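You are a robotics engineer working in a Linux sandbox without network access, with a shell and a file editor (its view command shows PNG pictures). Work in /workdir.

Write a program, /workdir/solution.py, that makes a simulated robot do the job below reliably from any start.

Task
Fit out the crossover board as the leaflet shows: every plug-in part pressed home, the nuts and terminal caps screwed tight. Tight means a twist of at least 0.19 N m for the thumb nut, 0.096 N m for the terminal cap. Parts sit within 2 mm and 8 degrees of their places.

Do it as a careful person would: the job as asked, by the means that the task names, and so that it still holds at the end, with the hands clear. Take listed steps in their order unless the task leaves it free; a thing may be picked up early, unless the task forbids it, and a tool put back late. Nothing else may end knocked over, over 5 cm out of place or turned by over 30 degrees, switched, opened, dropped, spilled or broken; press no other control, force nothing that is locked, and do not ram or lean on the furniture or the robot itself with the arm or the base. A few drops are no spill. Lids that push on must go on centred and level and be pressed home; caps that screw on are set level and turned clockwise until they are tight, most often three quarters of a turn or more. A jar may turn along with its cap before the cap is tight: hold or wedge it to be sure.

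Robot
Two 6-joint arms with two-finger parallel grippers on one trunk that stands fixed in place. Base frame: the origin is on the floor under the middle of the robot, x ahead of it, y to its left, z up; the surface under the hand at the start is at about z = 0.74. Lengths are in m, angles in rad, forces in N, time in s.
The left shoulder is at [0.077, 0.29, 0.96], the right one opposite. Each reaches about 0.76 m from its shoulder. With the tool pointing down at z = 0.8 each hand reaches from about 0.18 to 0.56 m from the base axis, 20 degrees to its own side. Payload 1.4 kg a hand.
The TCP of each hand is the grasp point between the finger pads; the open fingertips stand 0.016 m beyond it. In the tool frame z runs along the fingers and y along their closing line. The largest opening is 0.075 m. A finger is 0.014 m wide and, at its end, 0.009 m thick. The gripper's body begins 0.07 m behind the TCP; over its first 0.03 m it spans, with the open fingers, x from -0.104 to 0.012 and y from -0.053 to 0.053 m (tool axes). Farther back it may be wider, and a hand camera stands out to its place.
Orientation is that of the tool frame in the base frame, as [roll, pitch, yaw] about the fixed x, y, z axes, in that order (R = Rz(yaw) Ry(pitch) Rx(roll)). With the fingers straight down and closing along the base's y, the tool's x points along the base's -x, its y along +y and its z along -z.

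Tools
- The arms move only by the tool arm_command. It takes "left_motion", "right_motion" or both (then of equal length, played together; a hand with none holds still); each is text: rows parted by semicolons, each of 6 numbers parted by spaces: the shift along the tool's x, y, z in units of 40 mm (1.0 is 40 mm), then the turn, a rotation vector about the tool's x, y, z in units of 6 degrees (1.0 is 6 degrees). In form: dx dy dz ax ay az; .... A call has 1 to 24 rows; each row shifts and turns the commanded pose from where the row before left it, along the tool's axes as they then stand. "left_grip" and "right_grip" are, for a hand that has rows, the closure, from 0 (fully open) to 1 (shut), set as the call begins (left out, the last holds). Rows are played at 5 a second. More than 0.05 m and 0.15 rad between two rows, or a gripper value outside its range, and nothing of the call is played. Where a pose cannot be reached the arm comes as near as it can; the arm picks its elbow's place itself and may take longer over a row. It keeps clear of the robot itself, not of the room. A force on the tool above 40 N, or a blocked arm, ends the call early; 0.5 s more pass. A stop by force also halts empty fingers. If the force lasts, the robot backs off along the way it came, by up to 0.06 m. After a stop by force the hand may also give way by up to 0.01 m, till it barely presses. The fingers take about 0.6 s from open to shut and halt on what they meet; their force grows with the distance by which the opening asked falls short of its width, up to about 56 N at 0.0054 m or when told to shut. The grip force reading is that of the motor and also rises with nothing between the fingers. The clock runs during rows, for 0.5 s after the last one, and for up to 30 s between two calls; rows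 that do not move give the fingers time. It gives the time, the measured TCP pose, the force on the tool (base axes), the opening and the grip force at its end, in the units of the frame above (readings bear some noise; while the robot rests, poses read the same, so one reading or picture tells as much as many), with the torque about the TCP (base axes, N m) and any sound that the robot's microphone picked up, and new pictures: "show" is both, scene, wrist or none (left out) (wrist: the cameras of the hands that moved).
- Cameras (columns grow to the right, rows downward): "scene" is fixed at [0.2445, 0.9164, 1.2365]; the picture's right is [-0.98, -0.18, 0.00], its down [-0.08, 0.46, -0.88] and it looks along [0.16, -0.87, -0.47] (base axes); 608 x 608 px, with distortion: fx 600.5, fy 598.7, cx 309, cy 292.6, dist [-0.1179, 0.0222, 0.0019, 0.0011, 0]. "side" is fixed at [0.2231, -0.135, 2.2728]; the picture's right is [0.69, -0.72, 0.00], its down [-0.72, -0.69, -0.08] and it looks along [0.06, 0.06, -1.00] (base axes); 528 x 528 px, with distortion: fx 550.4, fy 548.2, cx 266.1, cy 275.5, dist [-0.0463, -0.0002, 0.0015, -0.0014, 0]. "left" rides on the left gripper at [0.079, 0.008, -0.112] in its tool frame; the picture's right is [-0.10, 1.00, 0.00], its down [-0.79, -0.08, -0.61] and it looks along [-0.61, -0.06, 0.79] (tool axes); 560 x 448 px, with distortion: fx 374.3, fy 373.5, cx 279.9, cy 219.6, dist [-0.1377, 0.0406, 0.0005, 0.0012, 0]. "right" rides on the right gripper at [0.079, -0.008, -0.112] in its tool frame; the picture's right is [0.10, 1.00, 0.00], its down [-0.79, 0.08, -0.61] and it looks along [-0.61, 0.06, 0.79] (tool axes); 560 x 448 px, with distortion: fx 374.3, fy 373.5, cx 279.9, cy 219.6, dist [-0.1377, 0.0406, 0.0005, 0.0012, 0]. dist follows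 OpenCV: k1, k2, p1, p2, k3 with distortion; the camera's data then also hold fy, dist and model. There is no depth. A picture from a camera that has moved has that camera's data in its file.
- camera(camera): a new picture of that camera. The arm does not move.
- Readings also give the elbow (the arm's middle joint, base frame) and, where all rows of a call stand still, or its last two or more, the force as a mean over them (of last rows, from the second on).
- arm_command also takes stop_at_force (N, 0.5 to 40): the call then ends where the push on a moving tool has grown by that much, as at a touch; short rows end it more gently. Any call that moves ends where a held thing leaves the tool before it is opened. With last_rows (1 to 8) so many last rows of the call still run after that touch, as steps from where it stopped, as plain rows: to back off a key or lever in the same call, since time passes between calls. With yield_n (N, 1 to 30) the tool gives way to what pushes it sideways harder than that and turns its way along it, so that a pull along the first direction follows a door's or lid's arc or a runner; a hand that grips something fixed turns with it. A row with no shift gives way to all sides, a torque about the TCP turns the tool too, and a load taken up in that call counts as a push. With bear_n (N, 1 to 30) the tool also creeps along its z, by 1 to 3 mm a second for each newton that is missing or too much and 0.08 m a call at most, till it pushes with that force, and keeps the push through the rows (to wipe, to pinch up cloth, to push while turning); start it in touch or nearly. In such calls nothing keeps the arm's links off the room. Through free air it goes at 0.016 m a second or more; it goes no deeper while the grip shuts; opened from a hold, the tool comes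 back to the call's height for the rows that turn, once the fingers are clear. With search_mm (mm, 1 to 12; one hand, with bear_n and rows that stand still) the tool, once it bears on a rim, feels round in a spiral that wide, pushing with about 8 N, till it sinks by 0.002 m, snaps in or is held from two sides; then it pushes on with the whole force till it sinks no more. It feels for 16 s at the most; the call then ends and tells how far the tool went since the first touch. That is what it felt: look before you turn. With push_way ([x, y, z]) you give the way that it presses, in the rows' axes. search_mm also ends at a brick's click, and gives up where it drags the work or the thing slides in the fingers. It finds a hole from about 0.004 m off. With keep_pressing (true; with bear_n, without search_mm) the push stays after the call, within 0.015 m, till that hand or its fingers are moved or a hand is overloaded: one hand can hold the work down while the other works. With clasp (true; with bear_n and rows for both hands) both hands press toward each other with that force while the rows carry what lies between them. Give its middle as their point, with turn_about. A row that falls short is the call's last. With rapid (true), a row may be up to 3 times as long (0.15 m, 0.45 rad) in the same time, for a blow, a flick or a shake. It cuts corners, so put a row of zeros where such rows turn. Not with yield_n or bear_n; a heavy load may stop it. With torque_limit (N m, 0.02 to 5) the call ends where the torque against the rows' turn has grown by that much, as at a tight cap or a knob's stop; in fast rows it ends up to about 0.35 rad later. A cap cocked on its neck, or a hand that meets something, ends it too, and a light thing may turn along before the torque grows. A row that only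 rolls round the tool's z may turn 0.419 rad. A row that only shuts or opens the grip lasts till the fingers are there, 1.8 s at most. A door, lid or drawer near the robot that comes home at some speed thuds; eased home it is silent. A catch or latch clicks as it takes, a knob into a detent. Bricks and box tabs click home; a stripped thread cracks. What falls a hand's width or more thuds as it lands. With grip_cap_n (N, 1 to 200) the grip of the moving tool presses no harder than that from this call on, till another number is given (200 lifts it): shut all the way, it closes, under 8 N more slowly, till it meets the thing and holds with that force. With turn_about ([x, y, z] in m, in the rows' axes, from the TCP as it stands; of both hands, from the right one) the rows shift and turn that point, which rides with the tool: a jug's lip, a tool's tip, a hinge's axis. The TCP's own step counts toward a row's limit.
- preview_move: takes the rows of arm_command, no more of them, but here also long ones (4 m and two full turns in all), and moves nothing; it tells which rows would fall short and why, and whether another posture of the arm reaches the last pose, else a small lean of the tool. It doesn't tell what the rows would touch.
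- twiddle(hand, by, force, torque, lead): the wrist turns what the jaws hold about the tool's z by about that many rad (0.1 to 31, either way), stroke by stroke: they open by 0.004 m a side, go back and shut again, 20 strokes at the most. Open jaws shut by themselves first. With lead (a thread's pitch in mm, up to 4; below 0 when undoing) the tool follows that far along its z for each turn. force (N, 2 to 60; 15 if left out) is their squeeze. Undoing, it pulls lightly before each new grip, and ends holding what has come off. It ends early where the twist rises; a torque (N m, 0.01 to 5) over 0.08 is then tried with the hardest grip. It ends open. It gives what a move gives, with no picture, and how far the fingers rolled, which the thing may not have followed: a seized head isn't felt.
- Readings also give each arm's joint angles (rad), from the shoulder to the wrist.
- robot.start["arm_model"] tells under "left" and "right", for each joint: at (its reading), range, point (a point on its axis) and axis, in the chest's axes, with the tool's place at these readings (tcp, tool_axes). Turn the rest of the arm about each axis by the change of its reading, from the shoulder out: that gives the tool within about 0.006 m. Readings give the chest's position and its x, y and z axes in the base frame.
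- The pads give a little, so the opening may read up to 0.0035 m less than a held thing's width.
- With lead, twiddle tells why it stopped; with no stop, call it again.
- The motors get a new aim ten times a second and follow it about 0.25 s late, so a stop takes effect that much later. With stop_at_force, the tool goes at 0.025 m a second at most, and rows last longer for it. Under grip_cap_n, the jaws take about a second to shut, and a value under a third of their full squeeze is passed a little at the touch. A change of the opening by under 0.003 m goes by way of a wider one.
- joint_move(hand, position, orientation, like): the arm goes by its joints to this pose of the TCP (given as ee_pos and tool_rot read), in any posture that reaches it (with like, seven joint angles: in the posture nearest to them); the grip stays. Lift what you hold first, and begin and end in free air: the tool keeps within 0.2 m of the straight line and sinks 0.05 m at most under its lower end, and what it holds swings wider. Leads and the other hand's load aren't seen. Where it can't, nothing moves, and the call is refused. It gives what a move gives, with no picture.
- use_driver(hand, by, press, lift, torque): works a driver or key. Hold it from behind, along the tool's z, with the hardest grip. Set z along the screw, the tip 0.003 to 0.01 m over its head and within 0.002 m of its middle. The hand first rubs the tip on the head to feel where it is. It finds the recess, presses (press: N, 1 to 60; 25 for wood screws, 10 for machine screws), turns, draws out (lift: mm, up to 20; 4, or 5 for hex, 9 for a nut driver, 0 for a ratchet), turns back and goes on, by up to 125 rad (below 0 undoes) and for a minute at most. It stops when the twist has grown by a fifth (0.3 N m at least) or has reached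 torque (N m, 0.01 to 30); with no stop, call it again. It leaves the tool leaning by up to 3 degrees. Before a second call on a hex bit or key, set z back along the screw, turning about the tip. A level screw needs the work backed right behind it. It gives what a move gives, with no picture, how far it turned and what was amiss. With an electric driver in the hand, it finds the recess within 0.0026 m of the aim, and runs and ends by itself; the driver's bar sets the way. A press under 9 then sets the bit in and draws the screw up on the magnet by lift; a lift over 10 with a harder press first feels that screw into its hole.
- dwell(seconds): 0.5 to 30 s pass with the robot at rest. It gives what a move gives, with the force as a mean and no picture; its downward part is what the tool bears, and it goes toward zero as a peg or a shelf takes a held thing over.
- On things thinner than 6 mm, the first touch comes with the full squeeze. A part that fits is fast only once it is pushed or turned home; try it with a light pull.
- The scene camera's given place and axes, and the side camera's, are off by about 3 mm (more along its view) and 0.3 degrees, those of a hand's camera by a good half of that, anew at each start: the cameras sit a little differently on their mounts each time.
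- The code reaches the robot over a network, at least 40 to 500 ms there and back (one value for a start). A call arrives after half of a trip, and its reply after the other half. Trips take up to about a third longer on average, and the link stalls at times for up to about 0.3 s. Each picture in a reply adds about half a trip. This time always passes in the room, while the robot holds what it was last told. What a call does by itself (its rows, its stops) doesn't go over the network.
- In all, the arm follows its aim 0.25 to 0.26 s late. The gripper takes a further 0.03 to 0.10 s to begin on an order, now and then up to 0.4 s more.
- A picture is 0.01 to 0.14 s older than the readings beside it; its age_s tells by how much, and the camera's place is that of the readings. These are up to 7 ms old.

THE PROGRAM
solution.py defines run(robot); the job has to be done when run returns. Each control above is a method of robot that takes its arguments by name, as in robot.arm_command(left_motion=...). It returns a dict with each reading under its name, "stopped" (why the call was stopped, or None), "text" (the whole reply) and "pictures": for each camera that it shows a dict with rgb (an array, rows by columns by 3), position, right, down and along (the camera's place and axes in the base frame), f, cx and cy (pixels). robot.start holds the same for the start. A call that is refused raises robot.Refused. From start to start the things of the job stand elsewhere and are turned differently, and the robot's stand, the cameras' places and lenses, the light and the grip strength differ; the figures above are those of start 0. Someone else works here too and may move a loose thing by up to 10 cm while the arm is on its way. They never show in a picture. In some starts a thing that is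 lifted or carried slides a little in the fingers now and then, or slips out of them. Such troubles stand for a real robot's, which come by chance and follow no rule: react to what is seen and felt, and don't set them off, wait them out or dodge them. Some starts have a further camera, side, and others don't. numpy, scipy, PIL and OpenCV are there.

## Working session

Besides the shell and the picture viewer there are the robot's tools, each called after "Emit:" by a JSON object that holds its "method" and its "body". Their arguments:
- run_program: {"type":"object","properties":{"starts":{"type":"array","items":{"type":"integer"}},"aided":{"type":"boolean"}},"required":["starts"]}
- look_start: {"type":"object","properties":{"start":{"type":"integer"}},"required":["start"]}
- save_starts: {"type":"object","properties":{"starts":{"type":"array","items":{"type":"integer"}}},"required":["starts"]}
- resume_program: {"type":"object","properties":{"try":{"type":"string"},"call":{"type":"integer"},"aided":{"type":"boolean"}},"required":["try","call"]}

Start 0 reads:
clock: 0.0
left_ee_pos: [0.3117, 0.1208, 0.9757]
left_tool_rot: [3.14, 0.003, 3.138]
left_wrist_force: [1.2, 0.1, -0.2]
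left_wrist_torque: [-0.02, -0.02, 0.0]
left_grip_width: 0.0749
left_grasp_force: 0.0
left_joint angles: [0.546, 0.281, 0.0, 1.52, 1.339, 1.574, 0.545]
left_elbow: [0.1425, 0.252, 1.2136]
right_ee_pos: [0.3083, -0.1275, 0.9759]
right_tool_rot: [3.133, 0.003, -3.138]
right_wrist_force: [-0.2, -0.4, -0.3]
right_wrist_torque: [0.02, 0.04, 0.01]
right_grip_width: 0.075
right_grasp_force: 0.1
right_joint angles: [0.531, 0.25, 0.0, 1.559, 1.325, 1.564, 0.527]
right_elbow: [0.1331, -0.2563, 1.2129]
chest position: [0.0, 0.0001, 0.96]
chest axes: [[1.0, -0.0002, 0.0], [0.0002, 1.0, 0.0], [0.0, 0.0, 1.0]]
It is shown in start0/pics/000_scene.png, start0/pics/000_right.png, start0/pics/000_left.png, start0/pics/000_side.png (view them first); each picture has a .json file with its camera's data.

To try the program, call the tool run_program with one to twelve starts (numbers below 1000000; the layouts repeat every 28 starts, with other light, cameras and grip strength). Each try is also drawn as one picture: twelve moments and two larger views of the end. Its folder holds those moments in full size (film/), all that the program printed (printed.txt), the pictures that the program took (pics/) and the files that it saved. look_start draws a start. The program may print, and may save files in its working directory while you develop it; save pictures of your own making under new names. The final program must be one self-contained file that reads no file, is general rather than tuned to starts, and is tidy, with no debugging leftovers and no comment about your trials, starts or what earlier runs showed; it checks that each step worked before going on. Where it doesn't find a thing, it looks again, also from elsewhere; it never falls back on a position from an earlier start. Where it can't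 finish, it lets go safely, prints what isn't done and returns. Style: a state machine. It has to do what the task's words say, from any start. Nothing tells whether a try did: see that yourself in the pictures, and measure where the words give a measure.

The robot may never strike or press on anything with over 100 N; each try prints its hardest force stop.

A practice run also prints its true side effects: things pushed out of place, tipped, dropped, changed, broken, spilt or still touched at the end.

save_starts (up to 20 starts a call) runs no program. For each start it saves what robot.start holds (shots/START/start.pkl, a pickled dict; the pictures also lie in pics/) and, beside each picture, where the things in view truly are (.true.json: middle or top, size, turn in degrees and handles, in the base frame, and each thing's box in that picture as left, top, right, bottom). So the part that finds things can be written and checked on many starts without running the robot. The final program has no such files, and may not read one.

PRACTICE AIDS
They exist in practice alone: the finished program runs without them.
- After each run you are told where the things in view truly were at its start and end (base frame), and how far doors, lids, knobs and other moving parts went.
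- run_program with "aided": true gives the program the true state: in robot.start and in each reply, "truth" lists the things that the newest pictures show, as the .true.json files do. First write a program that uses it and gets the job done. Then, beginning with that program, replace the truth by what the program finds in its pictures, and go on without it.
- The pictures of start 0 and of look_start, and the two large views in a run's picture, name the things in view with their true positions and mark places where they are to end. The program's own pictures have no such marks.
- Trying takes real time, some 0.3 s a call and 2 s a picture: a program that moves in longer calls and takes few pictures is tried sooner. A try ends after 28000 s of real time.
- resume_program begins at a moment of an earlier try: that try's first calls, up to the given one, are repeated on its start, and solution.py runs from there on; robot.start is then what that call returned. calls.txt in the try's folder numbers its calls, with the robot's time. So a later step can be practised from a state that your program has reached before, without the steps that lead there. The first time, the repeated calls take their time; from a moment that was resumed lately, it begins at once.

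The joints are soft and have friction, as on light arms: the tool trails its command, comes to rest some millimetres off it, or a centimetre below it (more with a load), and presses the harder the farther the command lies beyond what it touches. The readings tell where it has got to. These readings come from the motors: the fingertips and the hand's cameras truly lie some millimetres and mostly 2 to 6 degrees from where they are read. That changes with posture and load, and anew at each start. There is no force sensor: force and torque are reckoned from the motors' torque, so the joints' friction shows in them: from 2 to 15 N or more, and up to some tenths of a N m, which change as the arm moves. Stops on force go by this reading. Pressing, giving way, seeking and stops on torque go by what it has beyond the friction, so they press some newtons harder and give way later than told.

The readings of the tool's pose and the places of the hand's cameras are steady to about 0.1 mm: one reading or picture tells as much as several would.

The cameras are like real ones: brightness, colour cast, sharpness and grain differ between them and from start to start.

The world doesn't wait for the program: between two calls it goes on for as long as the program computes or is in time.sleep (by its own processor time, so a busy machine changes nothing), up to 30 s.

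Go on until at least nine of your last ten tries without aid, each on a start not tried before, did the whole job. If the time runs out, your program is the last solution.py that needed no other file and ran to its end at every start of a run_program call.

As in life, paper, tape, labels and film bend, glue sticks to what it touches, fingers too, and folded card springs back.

```bash
cd /workdir; ls -laR . | head -50; for f in start0/pics/*.json; do echo $f; cat $f; echo; done; nproc; free -g; python3 -V; python3 -c "import cv2, numpy, scipy; print(cv2.__version__, numpy.__version__, scipy.__version__)"
```

```text
.:
total 16
drwxr-xr-x  4 agent agent 4096 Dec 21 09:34 .
drwxr-xr-x 22 root  root  4096 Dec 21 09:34 ..
drwxr-xr-x  2 agent agent 4096 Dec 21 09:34 pics
drwxr-xr-x  3 agent agent 4096 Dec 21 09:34 start0

./pics:
total 8
drwxr-xr-x 2 agent agent 4096 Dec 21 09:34 .
drwxr-xr-x 4 agent agent 4096 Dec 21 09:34 ..

./start0:
total 12
drwxr-xr-x 3 agent agent 4096 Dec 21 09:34 .
drwxr-xr-x 4 agent agent 4096 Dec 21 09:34 ..
drwxr-xr-x 2 agent agent 4096 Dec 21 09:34 pics

./start0/pics:
total 1532
drwxr-xr-x 2 agent agent   4096 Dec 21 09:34 .
drwxr-xr-x 3 agent agent   4096 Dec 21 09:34 ..
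-rw-r--r-- 1 agent agent    275 Jan  1  1970 000_left.json
-rw-r--r-- 1 agent agent 346320 Jan  1  1970 000_left.png
-rw-r--r-- 1 agent agent    277 Jan  1  1970 000_right.json
-rw-r--r-- 1 agent agent 312477 Jan  1  1970 000_right.png
-rw-r--r-- 1 agent agent    277 Jan  1  1970 000_scene.json
-rw-r--r-- 1 agent agent 482667 Jan  1  1970 000_scene.png
-rw-r--r-- 1 agent agent    278 Jan  1  1970 000_side.json
-rw-r--r-- 1 agent agent 395021 Jan  1  1970 000_side.png
start0/pics/000_left.json
{"position": [0.2318, 0.1286, 1.0881], "right": [0.1002, 0.995, 0.0022], "down": [0.7851, -0.0804, 0.6142], "along": [0.6112, -0.0598, -0.7891], "f": 374.3, "cx": 279.9, "cy": 219.6, "fy": 373.5, "dist": [-0.1377, 0.0406, 0.0005, 0.0012, 0], "model": "radial", "age_s": 0.04}
start0/pics/000_right.json
{"position": [0.2281, -0.1367, 1.0867], "right": [-0.1006, 0.9949, 0.0099], "down": [0.7846, 0.0732, 0.6156], "along": [0.6117, 0.0697, -0.7881], "f": 374.3, "cx": 279.9, "cy": 219.6, "fy": 373.5, "dist": [-0.1377, 0.0406, 0.0005, 0.0012, 0], "model": "radial", "age_s": 0.036}
start0/pics/000_scene.json
{"position": [0.2445, 0.9164, 1.2365], "right": [-0.9836, -0.1804, 0.0], "down": [-0.0849, 0.4628, -0.8824], "along": [0.1591, -0.8679, -0.4705], "f": 600.5, "cx": 309.0, "cy": 292.6, "fy": 598.7, "dist": [-0.1179, 0.0222, 0.0019, 0.0011, 0], "model": "radial", "age_s": 0.051}
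start0/pics/000_side.json
{"position": [0.2231, -0.135, 2.2728], "right": [0.6906, -0.7233, 0.0], "down": [-0.7209, -0.6883, -0.0809], "along": [0.0585, 0.0558, -0.9967], "f": 550.4, "cx": 266.1, "cy": 275.5, "fy": 548.2, "dist": [-0.0463, -0.0002, 0.0015, -0.0014, 0], "model": "radial", "age_s": 0.054}
2
               total        used        free      shared  buff/cache   available
Mem:               3           0           3           0           0           3
Swap:              0           0           0
Python 3.13.15
4.12.0 2.3.5 1.16.1
```

View /workdir/start0/pics/000_scene.png

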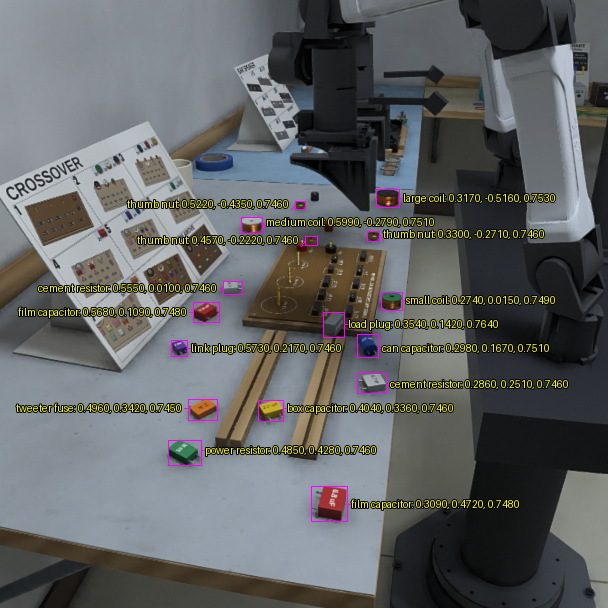

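View /workdir/start0/pics/000_right.png

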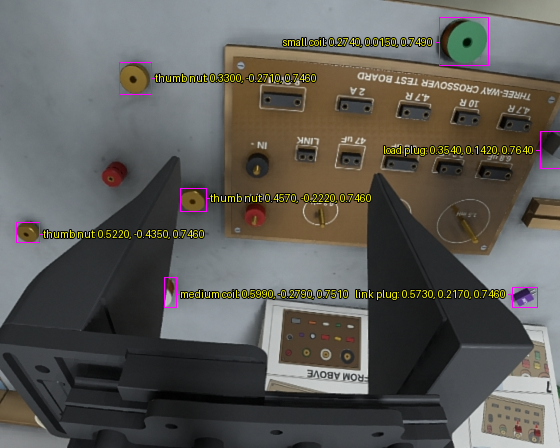

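View /workdir/start0/pics/000_left.png

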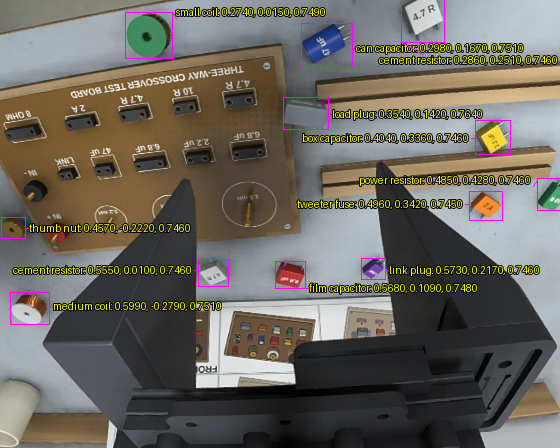

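View /workdir/start0/pics/000_side.png

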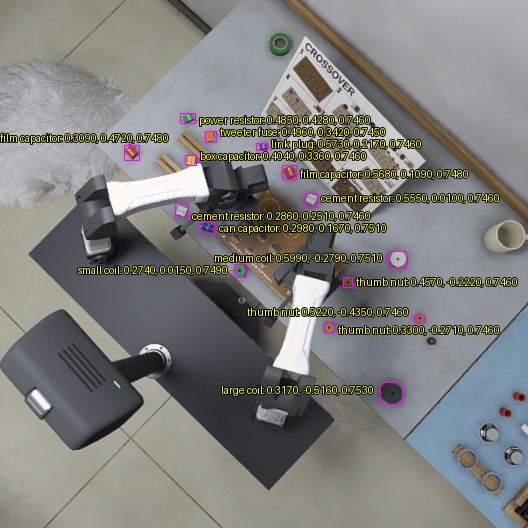

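Emit:
{"method": "save_starts", "body": {"starts": [0,1,2,3,4,5,6,7,8,9,10,11,12,13,14,15,16,17,18,19]}}

```text
shots/0: start.pkl, pics/000_scene.true.json, pics/000_right.true.json, pics/000_left.true.json, pics/000_side.true.json
shots/1: start.pkl, pics/000_scene.true.json, pics/000_right.true.json, pics/000_left.true.json, pics/000_side.true.json
shots/2: start.pkl, pics/000_scene.true.json, pics/000_right.true.json, pics/000_left.true.json, pics/000_side.true.json
shots/3: start.pkl, pics/000_scene.true.json, pics/000_right.true.json, pics/000_left.true.json, pics/000_side.true.json
shots/4: start.pkl, pics/000_scene.true.json, pics/000_right.true.json, pics/000_left.true.json, pics/000_side.true.json
shots/5: start.pkl, pics/000_scene.true.json, pics/000_right.true.json, pics/000_left.true.json, pics/000_side.true.json
shots/6: start.pkl, pics/000_scene.true.json, pics/000_right.true.json, pics/000_left.true.json, pics/000_side.true.json
shots/7: start.pkl, pics/000_scene.true.json, pics/000_right.true.json, pics/000_left.true.json, pics/000_side.true.json
shots/8: start.pkl, pics/000_scene.true.json, pics/000_right.true.json, pics/000_left.true.json, pics/000_side.true.json
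shots/9: start.pkl, pics/000_scene.true.json, pics/000_right.true.json, pics/000_left.true.json, pics/000_side.true.json
shots/10: start.pkl, pics/000_scene.true.json, pics/000_right.true.json, pics/000_left.true.json, pics/000_side.true.json
shots/11: start.pkl, pics/000_scene.true.json, pics/000_right.true.json, pics/000_left.true.json, pics/000_side.true.json
shots/12: start.pkl, pics/000_scene.true.json, pics/000_right.true.json, pics/000_left.true.json, pics/000_side.true.json
shots/13: start.pkl, pics/000_scene.true.json, pics/000_right.true.json, pics/000_left.true.json, pics/000_side.true.json
shots/14: start.pkl, pics/000_scene.true.json, pics/000_right.true.json, pics/000_left.true.json, pics/000_side.true.json
shots/15: start.pkl, pics/000_scene.true.json, pics/000_right.true.json, pics/000_left.true.json, pics/000_side.true.json
shots/16: start.pkl, pics/000_scene.true.json, pics/000_right.true.json, pics/000_left.true.json, pics/000_side.true.json
shots/17: start.pkl, pics/000_scene.true.json, pics/000_right.true.json, pics/000_left.true.json, pics/000_side.true.json
shots/18: start.pkl, pics/000_scene.true.json, pics/000_right.true.json, pics/000_left.true.json, pics/000_side.true.json
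shots/19: start.pkl, pics/000_scene.true.json, pics/000_right.true.json, pics/000_left.true.json, pics/000_side.true.json
```

Emit:
{"method": "look_start", "body": {"start": 1}}

```text
clock: 0.0
left_ee_pos: [0.2396, 0.4857, 1.0109]
left_tool_rot: [3.127, 0.0, -3.14]
left_wrist_force: [0.0, -0.1, 0.9]
left_wrist_torque: [0.01, -0.03, 0.0]
left_grip_width: 0.075
left_grasp_force: 0.0
left_joint angles: [-0.688, 0.068, 0.0, 1.634, 1.431, 1.581, -0.686]
left_elbow: [0.0868, 0.3215, 1.2223]
right_ee_pos: [0.2796, -0.4358, 0.9739]
right_tool_rot: [-3.127, 0.0, 3.14]
right_wrist_force: [0.7, 0.1, -0.3]
right_wrist_torque: [0.0, -0.03, 0.03]
right_grip_width: 0.0749
right_grasp_force: 0.0
right_joint angles: [-0.469, 0.087, 0.0, 1.759, 1.29, 1.583, -0.468]
right_elbow: [0.097, -0.319, 1.2225]
chest position: [0.0, 0.0, 0.9599]
chest axes: [[1.0, 0.0, 0.0], [0.0, 1.0, 0.0], [0.0, 0.0, 1.0]]
pictures: runs/002_start1/pics/000_scene.png, runs/002_start1/pics/000_right.png, runs/002_start1/pics/000_left.png, runs/002_start1/pics/000_side.png
```

Emit:
{"method": "save_starts", "body": {"starts": [20,21,22,23,24,25,26,27,28,29,30,31,32,33,34,35,36,37,38,39]}}

```text
shots/20: start.pkl, pics/000_scene.true.json, pics/000_right.true.json, pics/000_left.true.json, pics/000_side.true.json
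shots/21: start.pkl, pics/000_scene.true.json, pics/000_right.true.json, pics/000_left.true.json, pics/000_side.true.json
shots/22: start.pkl, pics/000_scene.true.json, pics/000_right.true.json, pics/000_left.true.json, pics/000_side.true.json
shots/23: start.pkl, pics/000_scene.true.json, pics/000_right.true.json, pics/000_left.true.json, pics/000_side.true.json
shots/24: start.pkl, pics/000_scene.true.json, pics/000_right.true.json, pics/000_left.true.json, pics/000_side.true.json
shots/25: start.pkl, pics/000_scene.true.json, pics/000_right.true.json, pics/000_left.true.json, pics/000_side.true.json
shots/26: start.pkl, pics/000_scene.true.json, pics/000_right.true.json, pics/000_left.true.json, pics/000_side.true.json
shots/27: start.pkl, pics/000_scene.true.json, pics/000_right.true.json, pics/000_left.true.json, pics/000_side.true.json
shots/28: start.pkl, pics/000_scene.true.json, pics/000_right.true.json, pics/000_left.true.json, pics/000_side.true.json
shots/29: start.pkl, pics/000_scene.true.json, pics/000_right.true.json, pics/000_left.true.json, pics/000_side.true.json
shots/30: start.pkl, pics/000_scene.true.json, pics/000_right.true.json, pics/000_left.true.json, pics/000_side.true.json
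shots/31: start.pkl, pics/000_scene.true.json, pics/000_right.true.json, pics/000_left.true.json, pics/000_side.true.json
shots/32: start.pkl, pics/000_scene.true.json, pics/000_right.true.json, pics/000_left.true.json, pics/000_side.true.json
shots/33: start.pkl, pics/000_scene.true.json, pics/000_right.true.json, pics/000_left.true.json, pics/000_side.true.json
shots/34: start.pkl, pics/000_scene.true.json, pics/000_right.true.json, pics/000_left.true.json, pics/000_side.true.json
shots/35: start.pkl, pics/000_scene.true.json, pics/000_right.true.json, pics/000_left.true.json, pics/000_side.true.json
shots/36: start.pkl, pics/000_scene.true.json, pics/000_right.true.json, pics/000_left.true.json, pics/000_side.true.json
shots/37: start.pkl, pics/000_scene.true.json, pics/000_right.true.json, pics/000_left.true.json, pics/000_side.true.json
shots/38: start.pkl, pics/000_scene.true.json, pics/000_right.true.json, pics/000_left.true.json, pics/000_side.true.json
shots/39: start.pkl, pics/000_scene.true.json, pics/000_right.true.json, pics/000_left.true.json, pics/000_side.true.json
```

```bash
cd /workdir; ls shots/0 shots/0/pics; cat shots/0/pics/000_side.true.json; python3 -c "
import pickle
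d=pickle.load(open('shots/0/start.pkl','rb'))
for k,v in d.items():
    if k=='pictures':
        for c,p in v.items(): print(c,{a:(b if a!='rgb' else b.shape) for a,b in p.items()})
    else: print(k,repr(v))
"
```

```text
shots/0:
pics
start.pkl

shots/0/pics:
000_left.json
000_left.png
000_left.true.json
000_right.json
000_right.png
000_right.true.json
000_scene.json
000_scene.png
000_scene.true.json
000_side.json
000_side.png
000_side.true.json
{"time_s": 0.0, "things": [{"name": "large coil", "centre": [0.317, -0.516, 0.753], "size": [0.056, 0.056, 0.026], "yaw": -157.0, "tilt": 0, "foot_top_z": [0.74, 0.766], "box": [380, 382, 402, 404]}, {"name": "medium coil", "centre": [0.599, -0.279, 0.751], "size": [0.044, 0.044, 0.022], "yaw": -36.0, "tilt": 0, "foot_top_z": [0.74, 0.762], "box": [389, 251, 406, 268]}, {"name": "small coil", "centre": [0.274, 0.015, 0.749], "size": [0.034, 0.034, 0.018], "yaw": 57.0, "tilt": 0, "foot_top_z": [0.74, 0.758], "box": [234, 264, 246, 277]}, {"name": "film capacitor", "centre": [0.568, 0.109, 0.748], "size": [0.031, 0.016, 0.033], "yaw": -114.0, "tilt": 90, "foot_top_z": [0.74, 0.756], "box": [282, 165, 296, 179]}, {"name": "box capacitor", "centre": [0.404, 0.336, 0.746], "size": [0.026, 0.013, 0.028], "yaw": 35.0, "tilt": 90, "foot_top_z": [0.74, 0.753], "box": [185, 155, 196, 165]}, {"name": "film capacitor", "centre": [0.309, 0.472, 0.748], "size": [0.031, 0.016, 0.033], "yaw": -93.0, "tilt": 90, "foot_top_z": [0.74, 0.756], "box": [124, 145, 139, 160]}, {"name": "can capacitor", "centre": [0.298, 0.167, 0.751], "size": [0.022, 0.022, 0.04], "yaw": 23.0, "tilt": 90, "foot_top_z": [0.74, 0.762], "box": [199, 222, 215, 233]}, {"name": "cement resistor", "centre": [0.555, 0.01, 0.746], "size": [0.026, 0.012, 0.034], "yaw": 111.0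, "tilt": 90, "foot_top_z": [0.74, 0.752], "box": [305, 193, 317, 207]}, {"name": "power resistor", "centre": [0.485, 0.428, 0.746], "size": [0.02, 0.012, 0.038], "yaw": 67.0, "tilt": 90, "foot_top_z": [0.74, 0.752], "box": [180, 113, 195, 123]}, {"name": "cement resistor", "centre": [0.286, 0.251, 0.746], "size": [0.026, 0.012, 0.034], "yaw": -66.0, "tilt": 90, "foot_top_z": [0.74, 0.752], "box": [175, 203, 188, 217]}, {"name": "tweeter fuse", "centre": [0.496, 0.342, 0.745], "size": [0.029, 0.01, 0.028], "yaw": -126.0, "tilt": 90, "foot_top_z": [0.74, 0.75], "box": [205, 131, 216, 142]}, {"name": "link plug", "centre": [0.573, 0.217, 0.746], "size": [0.016, 0.012, 0.03], "yaw": 45.0, "tilt": 90, "foot_top_z": [0.74, 0.752], "box": [256, 143, 267, 150]}, {"name": "load plug", "centre": [0.354, 0.142, 0.764], "size": [0.036, 0.018, 0.03], "yaw": -105.0, "tilt": 0, "foot_top_z": [0.749, 0.779]}, {"name": "thumb nut", "centre": [0.522, -0.435, 0.746], "size": [0.026, 0.026, 0.013], "yaw": 71.0, "tilt": 0, "foot_top_z": [0.74, 0.753], "box": [415, 314, 424, 323]}, {"name": "thumb nut", "centre": [0.33, -0.271, 0.746], "size": [0.026, 0.026, 0.013], "yaw": -98.0, "tilt": 0, "foot_top_z": [0.74, 0.753], "box": [324, 322, 334, 332]}, {"name": "thumb nut", "centre": [0.457, -0.222, 0.746], "size": [0.026, 0.026, 0.013], "yaw": 87.0, "tilt": 0, "foot_top_z": [0.74, 0.753], "box": [343, 277, 352, 287]}]}stopped None
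text 'clock: 0.0\nleft_ee_pos: [0.3117, 0.1208, 0.9757]\nleft_tool_rot: [3.14, 0.003, 3.138]\nleft_wrist_force: [1.2, 0.1, -0.2]\nleft_wrist_torque: [-0.02, -0.02, 0.0]\nleft_grip_width: 0.0749\nleft_grasp_force: 0.0\nleft_joint angles: [0.546, 0.281, 0.0, 1.52, 1.339, 1.574, 0.545]\nleft_elbow: [0.1425, 0.252, 1.2136]\nright_ee_pos: [0.3083, -0.1275, 0.9759]\nright_tool_rot: [3.133, 0.003, -3.138]\nright_wrist_force: [-0.2, -0.4, -0.3]\nright_wrist_torque: [0.02, 0.04, 0.01]\nright_grip_width: 0.075\nright_grasp_force: 0.1\nright_joint angles: [0.531, 0.25, 0.0, 1.559, 1.325, 1.564, 0.527]\nright_elbow: [0.1331, -0.2563, 1.2129]\nchest position: [0.0, 0.0001, 0.96]\nchest axes: [[1.0, -0.0002, 0.0], [0.0002, 1.0, 0.0], [0.0, 0.0, 1.0]]'
clock 0.0
left_ee_pos [0.3117, 0.1208, 0.9757]
left_tool_rot [3.14, 0.003, 3.138]
left_wrist_force [1.2, 0.1, -0.2]
left_wrist_torque [-0.02, -0.02, 0.0]
left_grip_width 0.0749
left_grasp_force 0.0
left_joint angles [0.546, 0.281, 0.0, 1.52, 1.339, 1.574, 0.545]
left_elbow [0.1425, 0.252, 1.2136]
right_ee_pos [0.3083, -0.1275, 0.9759]
right_tool_rot [3.133, 0.003, -3.138]
right_wrist_force [-0.2, -0.4, -0.3]
right_wrist_torque [0.02, 0.04, 0.01]
right_grip_width 0.075
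right_grasp_force 0.1
right_joint angles [0.531, 0.25, 0.0, 1.559, 1.325, 1.564, 0.527]
right_elbow [0.1331, -0.2563, 1.2129]
chest position [0.0, 0.0001, 0.96]
chest axes [[1.0, -0.0002, 0.0], [0.0002, 1.0, 0.0], [0.0, 0.0, 1.0]]
scene {'position': array([0.2445, 0.9164, 1.2365]), 'right': array([-0.9836, -0.1804,  0.    ]), 'down': array([-0.0849,  0.4628, -0.8824]), 'along': array([ 0.1591, -0.8679, -0.4705]), 'f': 600.5, 'cx': 309.0, 'cy': 292.6, 'fy': 598.7, 'dist': array([-0.1179,  0.0222,  0.0019,  0.0011,  0.    ]), 'model': 'radial', 'age_s': 0.051, 'rgb': (608, 608, 3)}
right {'position': array([ 0.2281, -0.1367,  1.0867]), 'right': array([-0.1006,  0.9949,  0.0099]), 'down': array([0.7846, 0.0732, 0.6156]), 'along': array([ 0.6117,  0.0697, -0.7881]), 'f': 374.3, 'cx': 279.9, 'cy': 219.6, 'fy': 373.5, 'dist': array([-0.1377,  0.0406,  0.0005,  0.0012,  0.    ]), 'model': 'radial', 'age_s': 0.036, 'rgb': (448, 560, 3)}
left {'position': array([0.2318, 0.1286, 1.0881]), 'right': array([0.1002, 0.995 , 0.0022]), 'down': array([ 0.7851, -0.0804,  0.6142]), 'along': array([ 0.6112, -0.0598, -0.7891]), 'f': 374.3, 'cx': 279.9, 'cy': 219.6, 'fy': 373.5, 'dist': array([-0.1377,  0.0406,  0.0005,  0.0012,  0.    ]), 'model': 'radial', 'age_s': 0.04, 'rgb': (448, 560, 3)}
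side {'position': array([ 0.2231, -0.135 ,  2.2728]), 'right': array([ 0.6906, -0.7233,  0.    ]), 'down': array([-0.7209, -0.6883, -0.0809]), 'along': array([ 0.0585,  0.0558, -0.9967]), 'f': 550.4, 'cx': 266.1, 'cy': 275.5, 'fy': 548.2, 'dist': array([-0.0463, -0.0002,  0.0015, -0.0014,  0.    ]), 'model': 'radial', 'age_s': 0.054, 'rgb': (528, 528, 3)}
arm_model {'left': {'at': [0.54681, 0.28065, 0.0, 1.52053, 1.33814, 1.57394, 0.54419], 'range': [[-2.58309, 3.01942], [-1.53589, 2.05949], [0.0, 0.0], [0.03491, 3.05433], [-1.53589, 1.53589], [0.03491, 3.10669], [-2.05949, 2.05949]], 'point': [[0.06, 0.3, -0.0409], [0.0771, 0.2896, 0.0], [0.0771, 0.2896, 0.0], [0.1395, 0.2516, 0.2537], [0.355, 0.1204, 0.2561], [0.3889, 0.0998, 0.1822], [0.3553, 0.1204, 0.1468]], 'axis': [[0.0, 0.0, -1.0], [0.5199, 0.8542, 0.0], [0.0, 0.0, 0.0], [0.5199, 0.8542, 0.0], [0.5199, 0.8542, 0.0], [0.8542, -0.5199, 0.0024], [-0.0036, -0.0014, 1.0]], 'slides': [False, False, False, False, False, False, False], 'tcp': [0.3117, 0.1207, 0.0157], 'tool_axes': [[-1.0, 0.0025, -0.0036], [0.0025, 1.0, 0.0015], [0.0036, 0.0014, -1.0]]}, 'right': {'at': [0.53058, 0.25028, 0.0, 1.55823, 1.3247, 1.56469, 0.52691], 'range': [[-2.58309, 3.01942], [-1.53589, 2.05949], [0.0, 0.0], [0.03491, 3.05433], [-1.53589, 1.53589], [0.03491, 3.10669], [-2.05949, 2.05949]], 'point': [[0.06, -0.3, -0.0409], [0.0772, -0.2899, 0.0], [0.0772, -0.2899, 0.0], [0.1337, -0.2568, 0.2558], [0.3512, -0.1291, 0.2564], [0.3858, -0.1089, 0.1827], [0.3519, -0.1285, 0.1471]], 'axis': [[0.0, 0.0, 1.0], [-0.506, 0.8625, 0.0], [0.0, 0.0, 0.0], [-0.506, 0.8625, 0.0], [-0.506, 0.8625, 0.0], [-0.8625, -0.506, -0.0083], [0.0041, 0.0095, -0.9999]], 'slides': [False, False, False, False, False, False, False], 'tcp': [0.3084, -0.1274, 0.0159], 'tool_axes':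 [[-1.0, -0.0036, -0.0041], [-0.0036, 0.9999, 0.0095], [0.0041, 0.0095, -0.9999]]}}
```

View /workdir/runs/002_start1/pics/000_scene.png

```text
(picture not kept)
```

```bash
cd /workdir; mkdir -p dev; cat > dev/sheet.py <<'E'
import pickle, numpy as np, cv2, sys
def load(s): return pickle.load(open(f'/workdir/shots/{s}/start.pkl','rb'))
if __name__=='__main__':
    for name,rng in (('a',range(0,9)),('b',range(9,18)),('c',range(18,27))):
        ims=[]
        for s in rng:
            d=load(s); im=d['pictures']['scene']['rgb']
            im=cv2.resize(im,(600,600)); im=im.copy()
            cv2.putText(im,f"{s} {im.shape}",(5,25),0,0.8,(255,255,0),2)
            ims.append(im)
        sh=np.vstack([np.hstack(ims[i*3:i*3+3]) for i in range(3)])
        cv2.imwrite(f'/workdir/dev/sheet_{name}.png',sh[...,::-1])
    for s in range(40):
        d=load(s)
        print(s,{c:(p['rgb'].shape[:2],round(p['f'])) for c,p in d['pictures'].items()},np.round(d['pictures']['scene']['position'],2),d['left_ee_pos'],d['right_ee_pos'],d['chest position'])
E
python3 dev/sheet.py
```

```text
0 {'scene': ((608, 608), 600), 'right': ((448, 560), 374), 'left': ((448, 560), 374), 'side': ((528, 528), 550)} [0.24 0.92 1.24] [0.3117, 0.1208, 0.9757] [0.3083, -0.1275, 0.9759] [0.0, 0.0001, 0.96]
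1 {'scene': ((608, 608), 744), 'right': ((448, 560), 374), 'left': ((448, 560), 374), 'side': ((528, 528), 485)} [-0.   -1.24  1.14] [0.2396, 0.4857, 1.0109] [0.2796, -0.4358, 0.9739] [0.0, 0.0, 0.9599]
2 {'scene': ((608, 608), 744), 'right': ((448, 560), 374), 'left': ((448, 560), 374), 'side': ((528, 528), 424)} [0.26 1.28 1.33] [0.246, 0.4812, 0.9742] [0.278, -0.4407, 1.0053] [0.0001, 0.0001, 0.96]
3 {'scene': ((608, 608), 686), 'right': ((448, 560), 374), 'left': ((448, 560), 374), 'side': ((528, 528), 701)} [-0.25 -1.04  1.41] [0.3146, 0.1107, 0.9757] [0.3006, -0.1432, 1.0272] [-0.0001, -0.0001, 0.9601]
4 {'scene': ((608, 608), 540), 'right': ((448, 560), 374), 'left': ((448, 560), 374), 'side': ((528, 528), 488)} [-0.08 -0.95  1.15] [0.2975, 0.4063, 0.974] [0.2867, -0.2706, 0.9756] [0.0, -0.0, 0.9601]
5 {'scene': ((608, 608), 741), 'right': ((448, 560), 374), 'left': ((448, 560), 374), 'side': ((528, 528), 577)} [-0.22 -1.26  1.36] [0.2993, 0.3962, 0.9746] [0.3186, -0.2324, 1.0163] [0.0001, 0.0001, 0.96]
6 {'scene': ((608, 608), 617), 'right': ((448, 560), 374), 'left': ((448, 560), 374), 'side': ((528, 528), 633)} [0.15 0.89 1.07] [0.3014, 0.1408, 0.976] [0.3073, -0.1284, 0.9767] [0.0, 0.0001, 0.96]
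7 {'scene': ((608, 608), 620), 'right': ((448, 560), 374), 'left': ((448, 560), 374), 'side': ((528, 528), 672)} [-0.03  0.8   1.32] [0.325, 0.2261, 1.0108] [0.2873, -0.4225, 1.0036] [-0.0001, -0.0, 0.9599]
8 {'scene': ((608, 608), 744), 'right': ((448, 560), 374), 'left': ((448, 560), 374), 'side': ((528, 528), 442)} [ 0.84 -1.18  1.43] [0.258, 0.4684, 1.0136] [0.267, -0.4589, 0.9734] [-0.0001, 0.0, 0.9599]
9 {'scene': ((608, 608), 607), 'right': ((448, 560), 374), 'left': ((448, 560), 374), 'side': ((528, 528), 539)} [ 0.04 -0.85  1.21] [0.2387, 0.4872, 1.0046] [0.2667, -0.0553, 0.9757] [0.0001, -0.0, 0.9602]
10 {'scene': ((608, 608), 744), 'right': ((448, 560), 374), 'left': ((448, 560), 374), 'side': ((528, 528), 555)} [0.5  1.39 1.44] [0.2859, 0.3369, 1.0182] [0.3164, -0.348, 0.9709] [0.0001, -0.0, 0.9601]
11 {'scene': ((608, 608), 744), 'right': ((448, 560), 374), 'left': ((448, 560), 374), 'side': ((528, 528), 490)} [-0.   -1.23  1.25] [0.2705, 0.4486, 1.0121] [0.334, -0.2047, 0.9755] [-0.0, 0.0001, 0.96]
12 {'scene': ((608, 608), 618), 'right': ((448, 560), 374), 'left': ((448, 560), 374), 'side': ((528, 528), 682)} [ 0.11 -0.89  1.09] [0.3103, 0.1217, 0.9759] [0.2896, -0.1646, 1.0006] [-0.0001, -0.0, 0.96]
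13 {'scene': ((608, 608), 722), 'right': ((448, 560), 374), 'left': ((448, 560), 374), 'side': ((528, 528), 668)} [-0.2   1.09  1.37] [0.3031, 0.1391, 1.0166] [0.2641, -0.4631, 0.9752] [-0.0, 0.0, 0.9601]
14 {'scene': ((608, 608), 744), 'right': ((448, 560), 374), 'left': ((448, 560), 374), 'side': ((528, 528), 670)} [0.02 1.26 1.34] [0.3113, 0.1199, 0.9757] [0.2968, -0.1534, 0.976] [0.0, 0.0001, 0.96]
15 {'scene': ((608, 608), 744), 'right': ((448, 560), 374), 'left': ((448, 560), 374), 'side': ((528, 528), 498)} [0.12 1.3  1.27] [0.2977, 0.26, 0.9754] [0.2954, -0.4111, 0.9715] [-0.0002, -0.0, 0.9599]
16 {'scene': ((608, 608), 744), 'right': ((448, 560), 374), 'left': ((448, 560), 374), 'side': ((528, 528), 531)} [-0.1   1.35  1.35] [0.2769, 0.3469, 1.005] [0.3126, -0.3646, 0.994] [0.0001, 0.0001, 0.9598]
17 {'scene': ((608, 608), 744), 'right': ((448, 560), 374), 'left': ((448, 560), 374), 'side': ((528, 528), 470)} [ 0.2  -1.32  1.12] [0.2713, 0.4548, 0.9743] [0.2555, -0.4725, 0.9753] [0.0, 0.0001, 0.9599]
18 {'scene': ((608, 608), 744), 'right': ((448, 560), 374), 'left': ((448, 560), 374), 'side': ((528, 528), 476)} [-0.15  1.72  1.35] [0.2128, 0.508, 0.9972] [0.2984, -0.4049, 0.9743] [0.0002, -0.0002, 0.96]
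19 {'scene': ((608, 608), 661), 'right': ((448, 560), 374), 'left': ((448, 560), 374), 'side': ((528, 528), 619)} [ 0.01 -0.75  1.22] [0.2264, 0.498, 0.9735] [0.2691, -0.0403, 0.9763] [0.0, -0.0001, 0.9601]
20 {'scene': ((608, 608), 744), 'right': ((448, 560), 374), 'left': ((448, 560), 374), 'side': ((528, 528), 560)} [ 0.04 -1.17  1.14] [0.2511, 0.4769, 0.9739] [0.2625, -0.0784, 1.0058] [-0.0001, 0.0, 0.9599]
21 {'scene': ((608, 608), 663), 'right': ((448, 560), 374), 'left': ((448, 560), 374), 'side': ((528, 528), 449)} [-0.01  0.79  1.26] [0.2911, 0.1648, 1.006] [0.2806, -0.4398, 0.9747] [0.0, -0.0, 0.96]
22 {'scene': ((608, 608), 650), 'right': ((448, 560), 374), 'left': ((448, 560), 374), 'side': ((528, 528), 528)} [-0.04 -1.    1.13] [0.2676, 0.4529, 1.0224] [0.2547, -0.4699, 0.9741] [-0.0, -0.0001, 0.96]
23 {'scene': ((608, 608), 628), 'right': ((448, 560), 374), 'left': ((448, 560), 374), 'side': ((528, 528), 685)} [0.07 1.03 1.25] [0.3237, 0.2259, 1.0117] [0.2675, -0.0567, 0.9754] [-0.0001, 0.0, 0.9602]
24 {'scene': ((608, 608), 618), 'right': ((448, 560), 374), 'left': ((448, 560), 374), 'side': ((528, 528), 576)} [-0.   0.9  1.1] [0.3475, 0.2357, 1.0066] [0.3209, -0.094, 0.9757] [0.0002, 0.0, 0.96]
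25 {'scene': ((608, 608), 744), 'right': ((448, 560), 374), 'left': ((448, 560), 374), 'side': ((528, 528), 679)} [-0.07  1.34  1.2 ] [0.3201, 0.229, 0.9753] [0.27, -0.0426, 0.9956] [-0.0, -0.0, 0.9599]
26 {'scene': ((608, 608), 606), 'right': ((448, 560), 374), 'left': ((448, 560), 374), 'side': ((528, 528), 620)} [ 0.27 -0.95  1.26] [0.2685, 0.4521, 1.0016] [0.2859, -0.1727, 1.0] [0.0, 0.0001, 0.96]
27 {'scene': ((608, 608), 635), 'right': ((448, 560), 374), 'left': ((448, 560), 374), 'side': ((528, 528), 513)} [ 0.81 -0.75  1.28] [0.2388, 0.4934, 0.9746] [0.2826, -0.4313, 0.9735] [-0.0002, -0.0001, 0.9599]
28 {'scene': ((608, 608), 738), 'right': ((448, 560), 374), 'left': ((448, 560), 374), 'side': ((528, 528), 634)} [-0.07  0.85  1.16] [0.2581, 0.0901, 1.017] [0.2666, -0.46, 0.9741] [-0.0001, -0.0001, 0.96]
29 {'scene': ((608, 608), 607), 'right': ((448, 560), 374), 'left': ((448, 560), 374), 'side': ((528, 528), 591)} [ 0.32 -0.94  1.19] [0.3189, 0.2311, 1.03] [0.2815, -0.4368, 1.0275] [-0.0001, -0.0001, 0.9599]
30 {'scene': ((608, 608), 700), 'right': ((448, 560), 374), 'left': ((448, 560), 374), 'side': ((528, 528), 579)} [-0.   -0.88  1.09] [0.3257, 0.2247, 0.9747] [0.2756, -0.4404, 1.0088] [0.0002, 0.0001, 0.96]
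31 {'scene': ((608, 608), 744), 'right': ((448, 560), 374), 'left': ((448, 560), 374), 'side': ((528, 528), 635)} [-0.45 -1.4   1.48] [0.3131, 0.1201, 0.9753] [0.2543, -0.4735, 0.9742] [0.0, -0.0001, 0.9597]
32 {'scene': ((608, 608), 670), 'right': ((448, 560), 374), 'left': ((448, 560), 374), 'side': ((528, 528), 562)} [0.71 1.18 1.31] [0.296, 0.4051, 0.9738] [0.358, -0.238, 0.9753] [0.0001, 0.0001, 0.9602]
33 {'scene': ((608, 608), 744), 'right': ((448, 560), 374), 'left': ((448, 560), 374), 'side': ((528, 528), 470)} [0.11 1.24 1.16] [0.2994, 0.3961, 0.9747] [0.2833, -0.2743, 0.9753] [-0.0, -0.0, 0.9601]
34 {'scene': ((608, 608), 618), 'right': ((448, 560), 374), 'left': ((448, 560), 374), 'side': ((528, 528), 654)} [0.16 0.89 1.09] [0.3117, 0.1167, 0.9759] [0.25, -0.4752, 0.9767] [0.0001, -0.0001, 0.96]
35 {'scene': ((608, 608), 628), 'right': ((448, 560), 374), 'left': ((448, 560), 374), 'side': ((528, 528), 493)} [0.28 0.96 1.23] [0.2299, 0.4983, 1.0221] [0.2889, -0.4234, 0.974] [-0.0001, 0.0001, 0.9599]
36 {'scene': ((608, 608), 694), 'right': ((448, 560), 374), 'left': ((448, 560), 374), 'side': ((528, 528), 443)} [-0.21 -1.15  1.21] [0.2567, 0.4673, 0.9742] [0.299, -0.1469, 0.9752] [0.0, -0.0, 0.96]
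37 {'scene': ((608, 608), 645), 'right': ((448, 560), 374), 'left': ((448, 560), 374), 'side': ((528, 528), 543)} [0.58 1.04 1.18] [0.3249, 0.2202, 0.9753] [0.32, -0.096, 0.9752] [0.0, -0.0001, 0.96]
38 {'scene': ((608, 608), 589), 'right': ((448, 560), 374), 'left': ((448, 560), 374), 'side': ((528, 528), 535)} [ 0.18 -0.81  1.32] [0.2727, 0.2876, 0.9752] [0.2714, 0.0169, 0.9749] [-0.0001, 0.0002, 0.9602]
39 {'scene': ((608, 608), 543), 'right': ((448, 560), 374), 'left': ((448, 560), 374), 'side': ((528, 528), 565)} [ 0.05 -0.9   1.13] [0.3039, 0.1357, 0.9755] [0.3009, -0.1372, 0.9755] [-0.0, 0.0001, 0.9601]
```

View /workdir/dev/sheet_a.png

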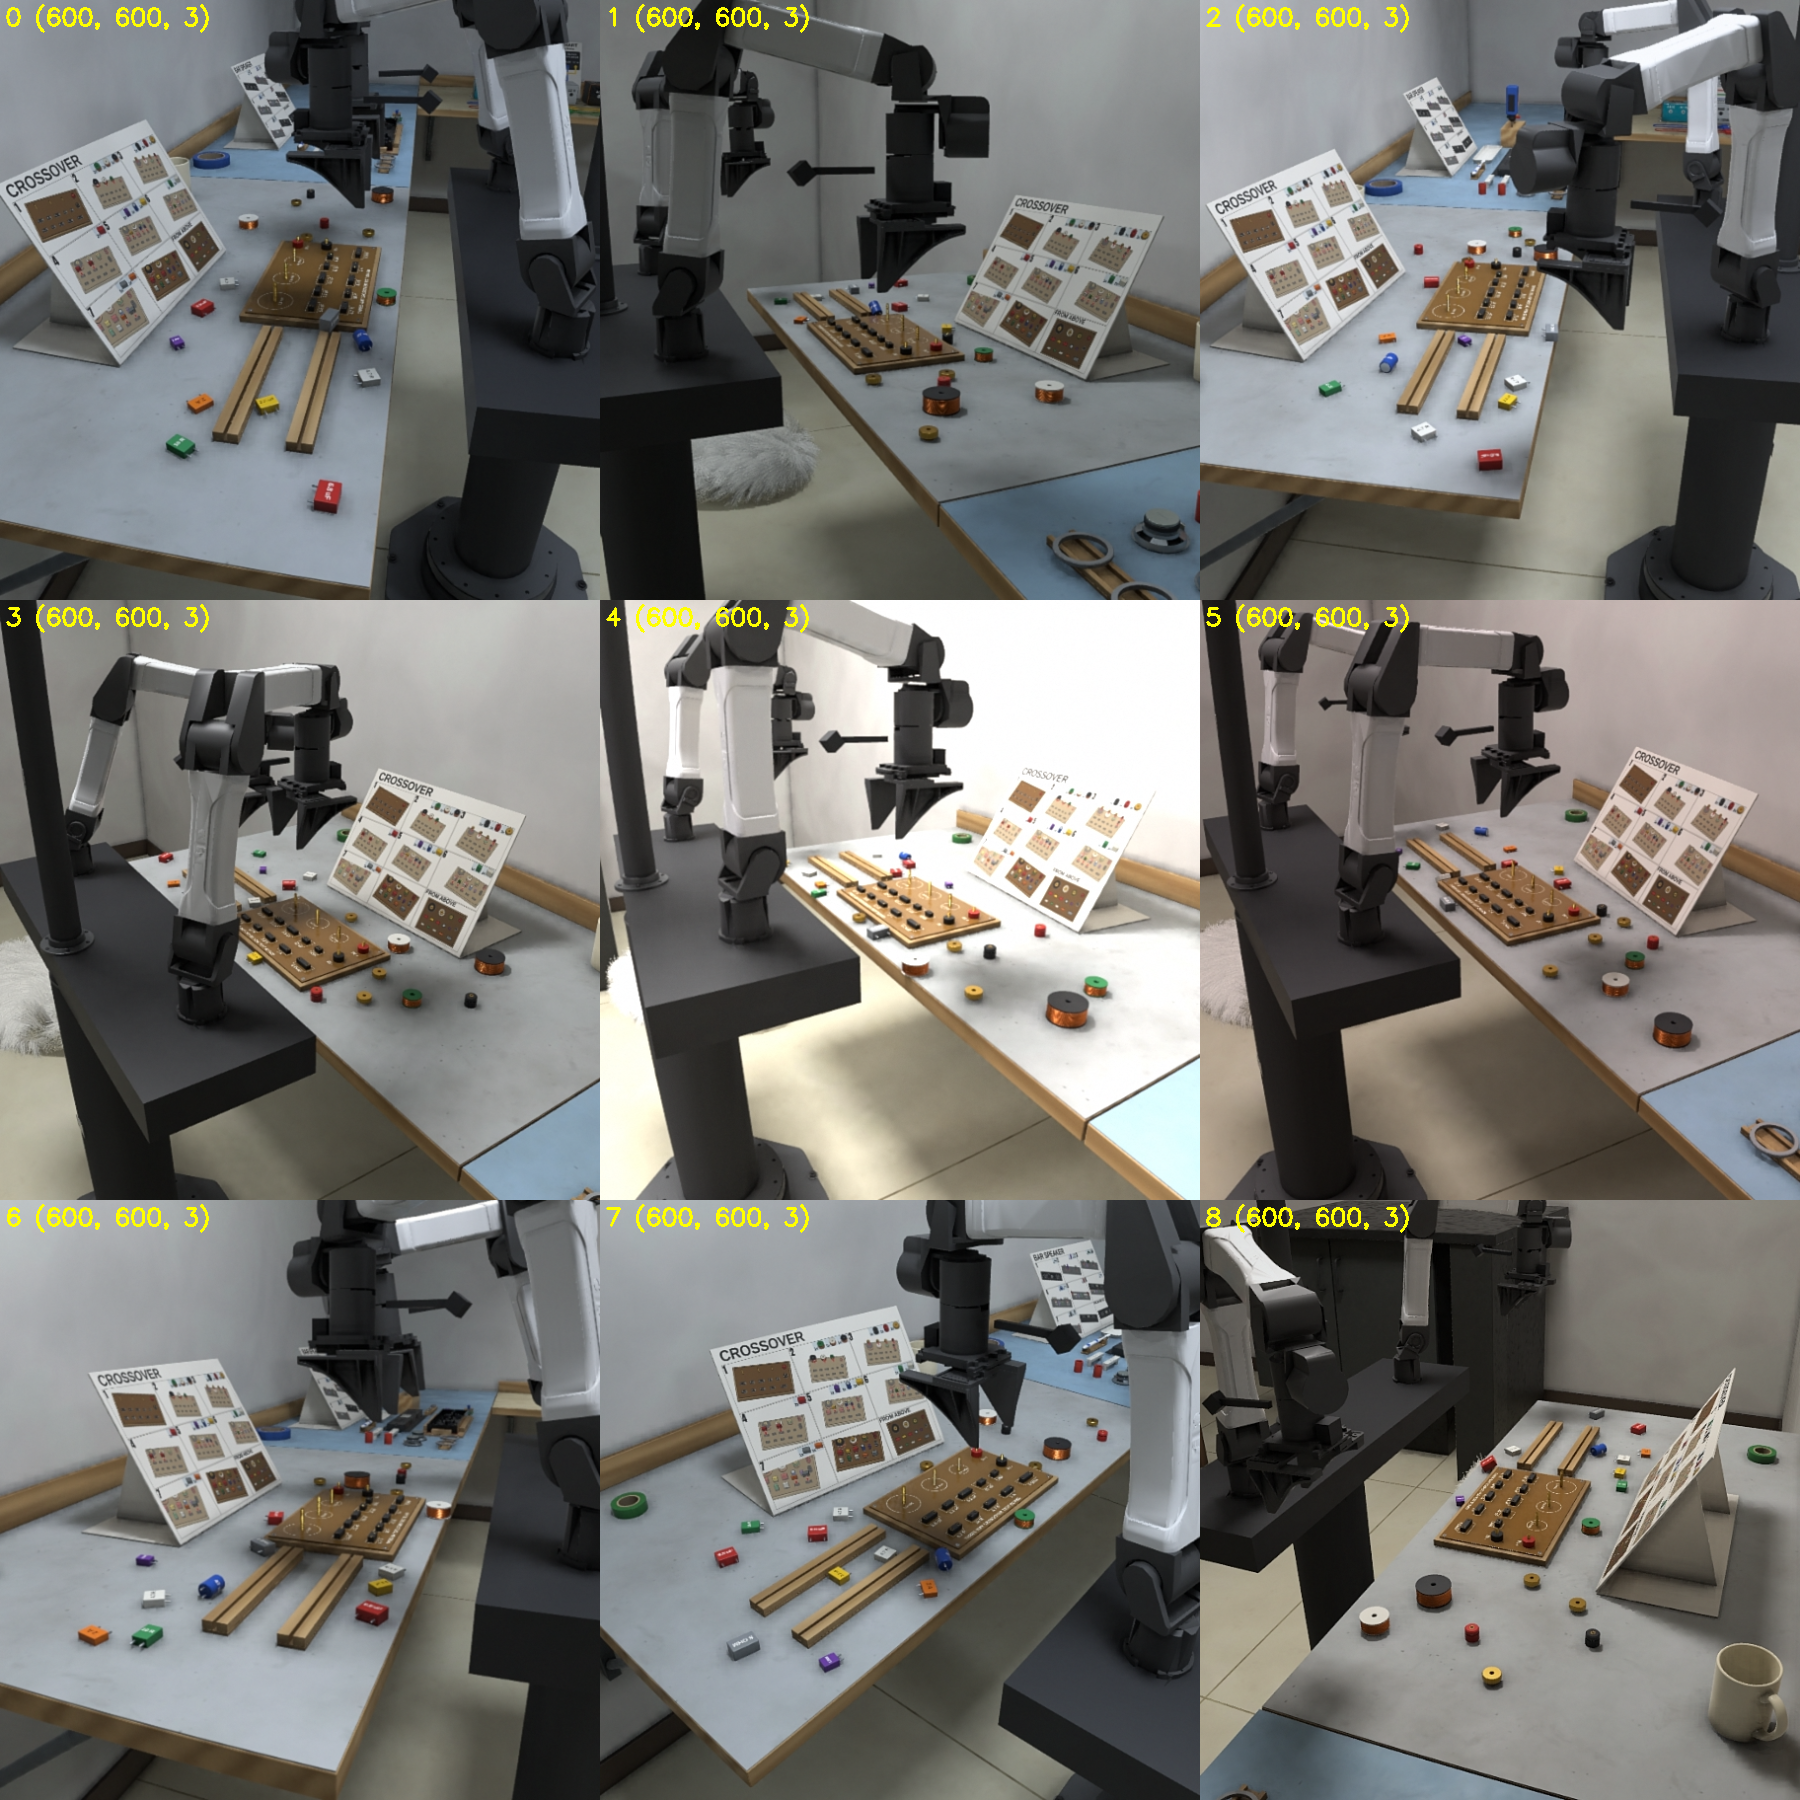

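```bash
cd /workdir; cat > dev/stats.py <<'E'
import json,glob,numpy as np,collections
D=collections.defaultdict(list)
for s in range(40):
    seen={}
    for c in ('side','scene','left','right'):
        try: t=json.load(open(f'shots/{s}/pics/000_{c}.true.json'))
        except: continue
        for th in t['things']:
            seen[(th['name'],tuple(th['centre']))]=th
    for k,th in seen.items(): D[th['name']].append((s,th))
for n,l in D.items():
    c=np.array([t['centre'] for s,t in l])
    print(n,len(l),l[0][1]['size'],'x',c[:,0].min(),c[:,0].max(),'y',c[:,1].min(),c[:,1].max(), collections.Counter((t['tilt'],tuple(t['foot_top_z'])) for s,t in l), set(k for s,t in l for k in t))
E
python3 dev/stats.py
python3 - <<'E'
import sys; sys.path.insert(0,'/workdir/dev')
from sheet import load
import cv2,numpy as np
im=load(7)['pictures']['scene']['rgb'][90:340,100:370]
im2=load(0)['pictures']['scene']['rgb'][110:380,0:270]
cv2.imwrite('/workdir/dev/t.png',np.hstack([cv2.resize(im,(1000,926),interpolation=cv2.INTER_CUBIC),cv2.resize(im2,(926,926),interpolation=cv2.INTER_CUBIC)])[...,::-1])
E
```

```text
large coil 40 [0.056, 0.056, 0.026] x 0.29 0.655 y -0.6 -0.132 Counter({(0, (0.74, 0.766)): 40}) {'name', 'centre', 'size', 'foot_top_z', 'box', 'tilt', 'yaw'}
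medium coil 40 [0.044, 0.044, 0.022] x 0.264 0.674 y -0.504 -0.091 Counter({(0, (0.74, 0.762)): 40}) {'name', 'centre', 'size', 'foot_top_z', 'box', 'tilt', 'yaw'}
small coil 40 [0.034, 0.034, 0.018] x 0.222 0.706 y -0.502 0.164 Counter({(0, (0.74, 0.758)): 40}) {'name', 'centre', 'size', 'foot_top_z', 'box', 'tilt', 'yaw'}
film capacitor 80 [0.031, 0.016, 0.033] x 0.23 0.698 y -0.078 0.517 Counter({(90, (0.74, 0.756)): 76, (90, (0.74, 0.77)): 2, (49, (0.735, 0.768)): 1, (45, (0.735, 0.769)): 1}) {'name', 'centre', 'size', 'foot_top_z', 'box', 'tilt', 'yaw'}
box capacitor 40 [0.026, 0.013, 0.028] x 0.215 0.618 y -0.076 0.618 Counter({(90, (0.74, 0.753)): 39, (90, (0.74, 0.765)): 1}) {'name', 'centre', 'size', 'foot_top_z', 'box', 'tilt', 'yaw'}
can capacitor 40 [0.022, 0.022, 0.04] x 0.281 0.624 y -0.02 0.57 Counter({(90, (0.738, 0.764)): 18, (90, (0.736, 0.766)): 13, (90, (0.737, 0.765)): 3, (90, (0.74, 0.762)): 2, (57, (0.738, 0.785)): 2, (53, (0.733, 0.779)): 1, (90, (0.739, 0.763)): 1}) {'name', 'centre', 'size', 'foot_top_z', 'box', 'tilt', 'yaw'}
cement resistor 80 [0.026, 0.012, 0.034] x 0.232 0.667 y -0.003 0.605 Counter({(90, (0.74, 0.752)): 71, (58, (0.736, 0.764)): 2, (129, (0.74, 0.771)): 2, (111, (0.74, 0.764)): 2, (108, (0.74, 0.762)): 1, (90, (0.74, 0.766)): 1, (114, (0.74, 0.765)): 1}) {'name', 'centre', 'size', 'foot_top_z', 'box', 'tilt', 'yaw'}
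power resistor 40 [0.02, 0.012, 0.038] x 0.23 0.709 y 0.094 0.646 Counter({(90, (0.74, 0.752)): 37, (66, (0.742, 0.776)): 1, (104, (0.74, 0.768)): 1, (104, (0.74, 0.761)): 1}) {'name', 'centre', 'size', 'foot_top_z', 'box', 'tilt', 'yaw'}
tweeter fuse 40 [0.029, 0.01, 0.028] x 0.245 0.639 y 0.134 0.558 Counter({(90, (0.74, 0.75)): 39, (90, (0.74, 0.769)): 1}) {'name', 'centre', 'size', 'foot_top_z', 'box', 'tilt', 'yaw'}
link plug 40 [0.016, 0.012, 0.03] x 0.281 0.625 y -0.026 0.597 Counter({(90, (0.74, 0.752)): 37, (110, (0.74, 0.761)): 2, (117, (0.74, 0.764)): 1}) {'name', 'centre', 'size', 'foot_top_z', 'box', 'tilt', 'yaw'}
load plug 40 [0.036, 0.018, 0.03] x 0.215 0.699 y -0.167 0.511 Counter({(90, (0.74, 0.758)): 36, (0, (0.749, 0.779)): 2, (41, (0.734, 0.769)): 1, (1, (0.74, 0.77)): 1}) {'name', 'centre', 'size', 'foot_top_z', 'box', 'tilt', 'yaw'}
thumb nut 120 [0.026, 0.026, 0.013] x 0.226 0.633 y -0.532 0.113 Counter({(0, (0.74, 0.753)): 120}) {'name', 'centre', 'size', 'foot_top_z', 'box', 'tilt', 'yaw'}
```

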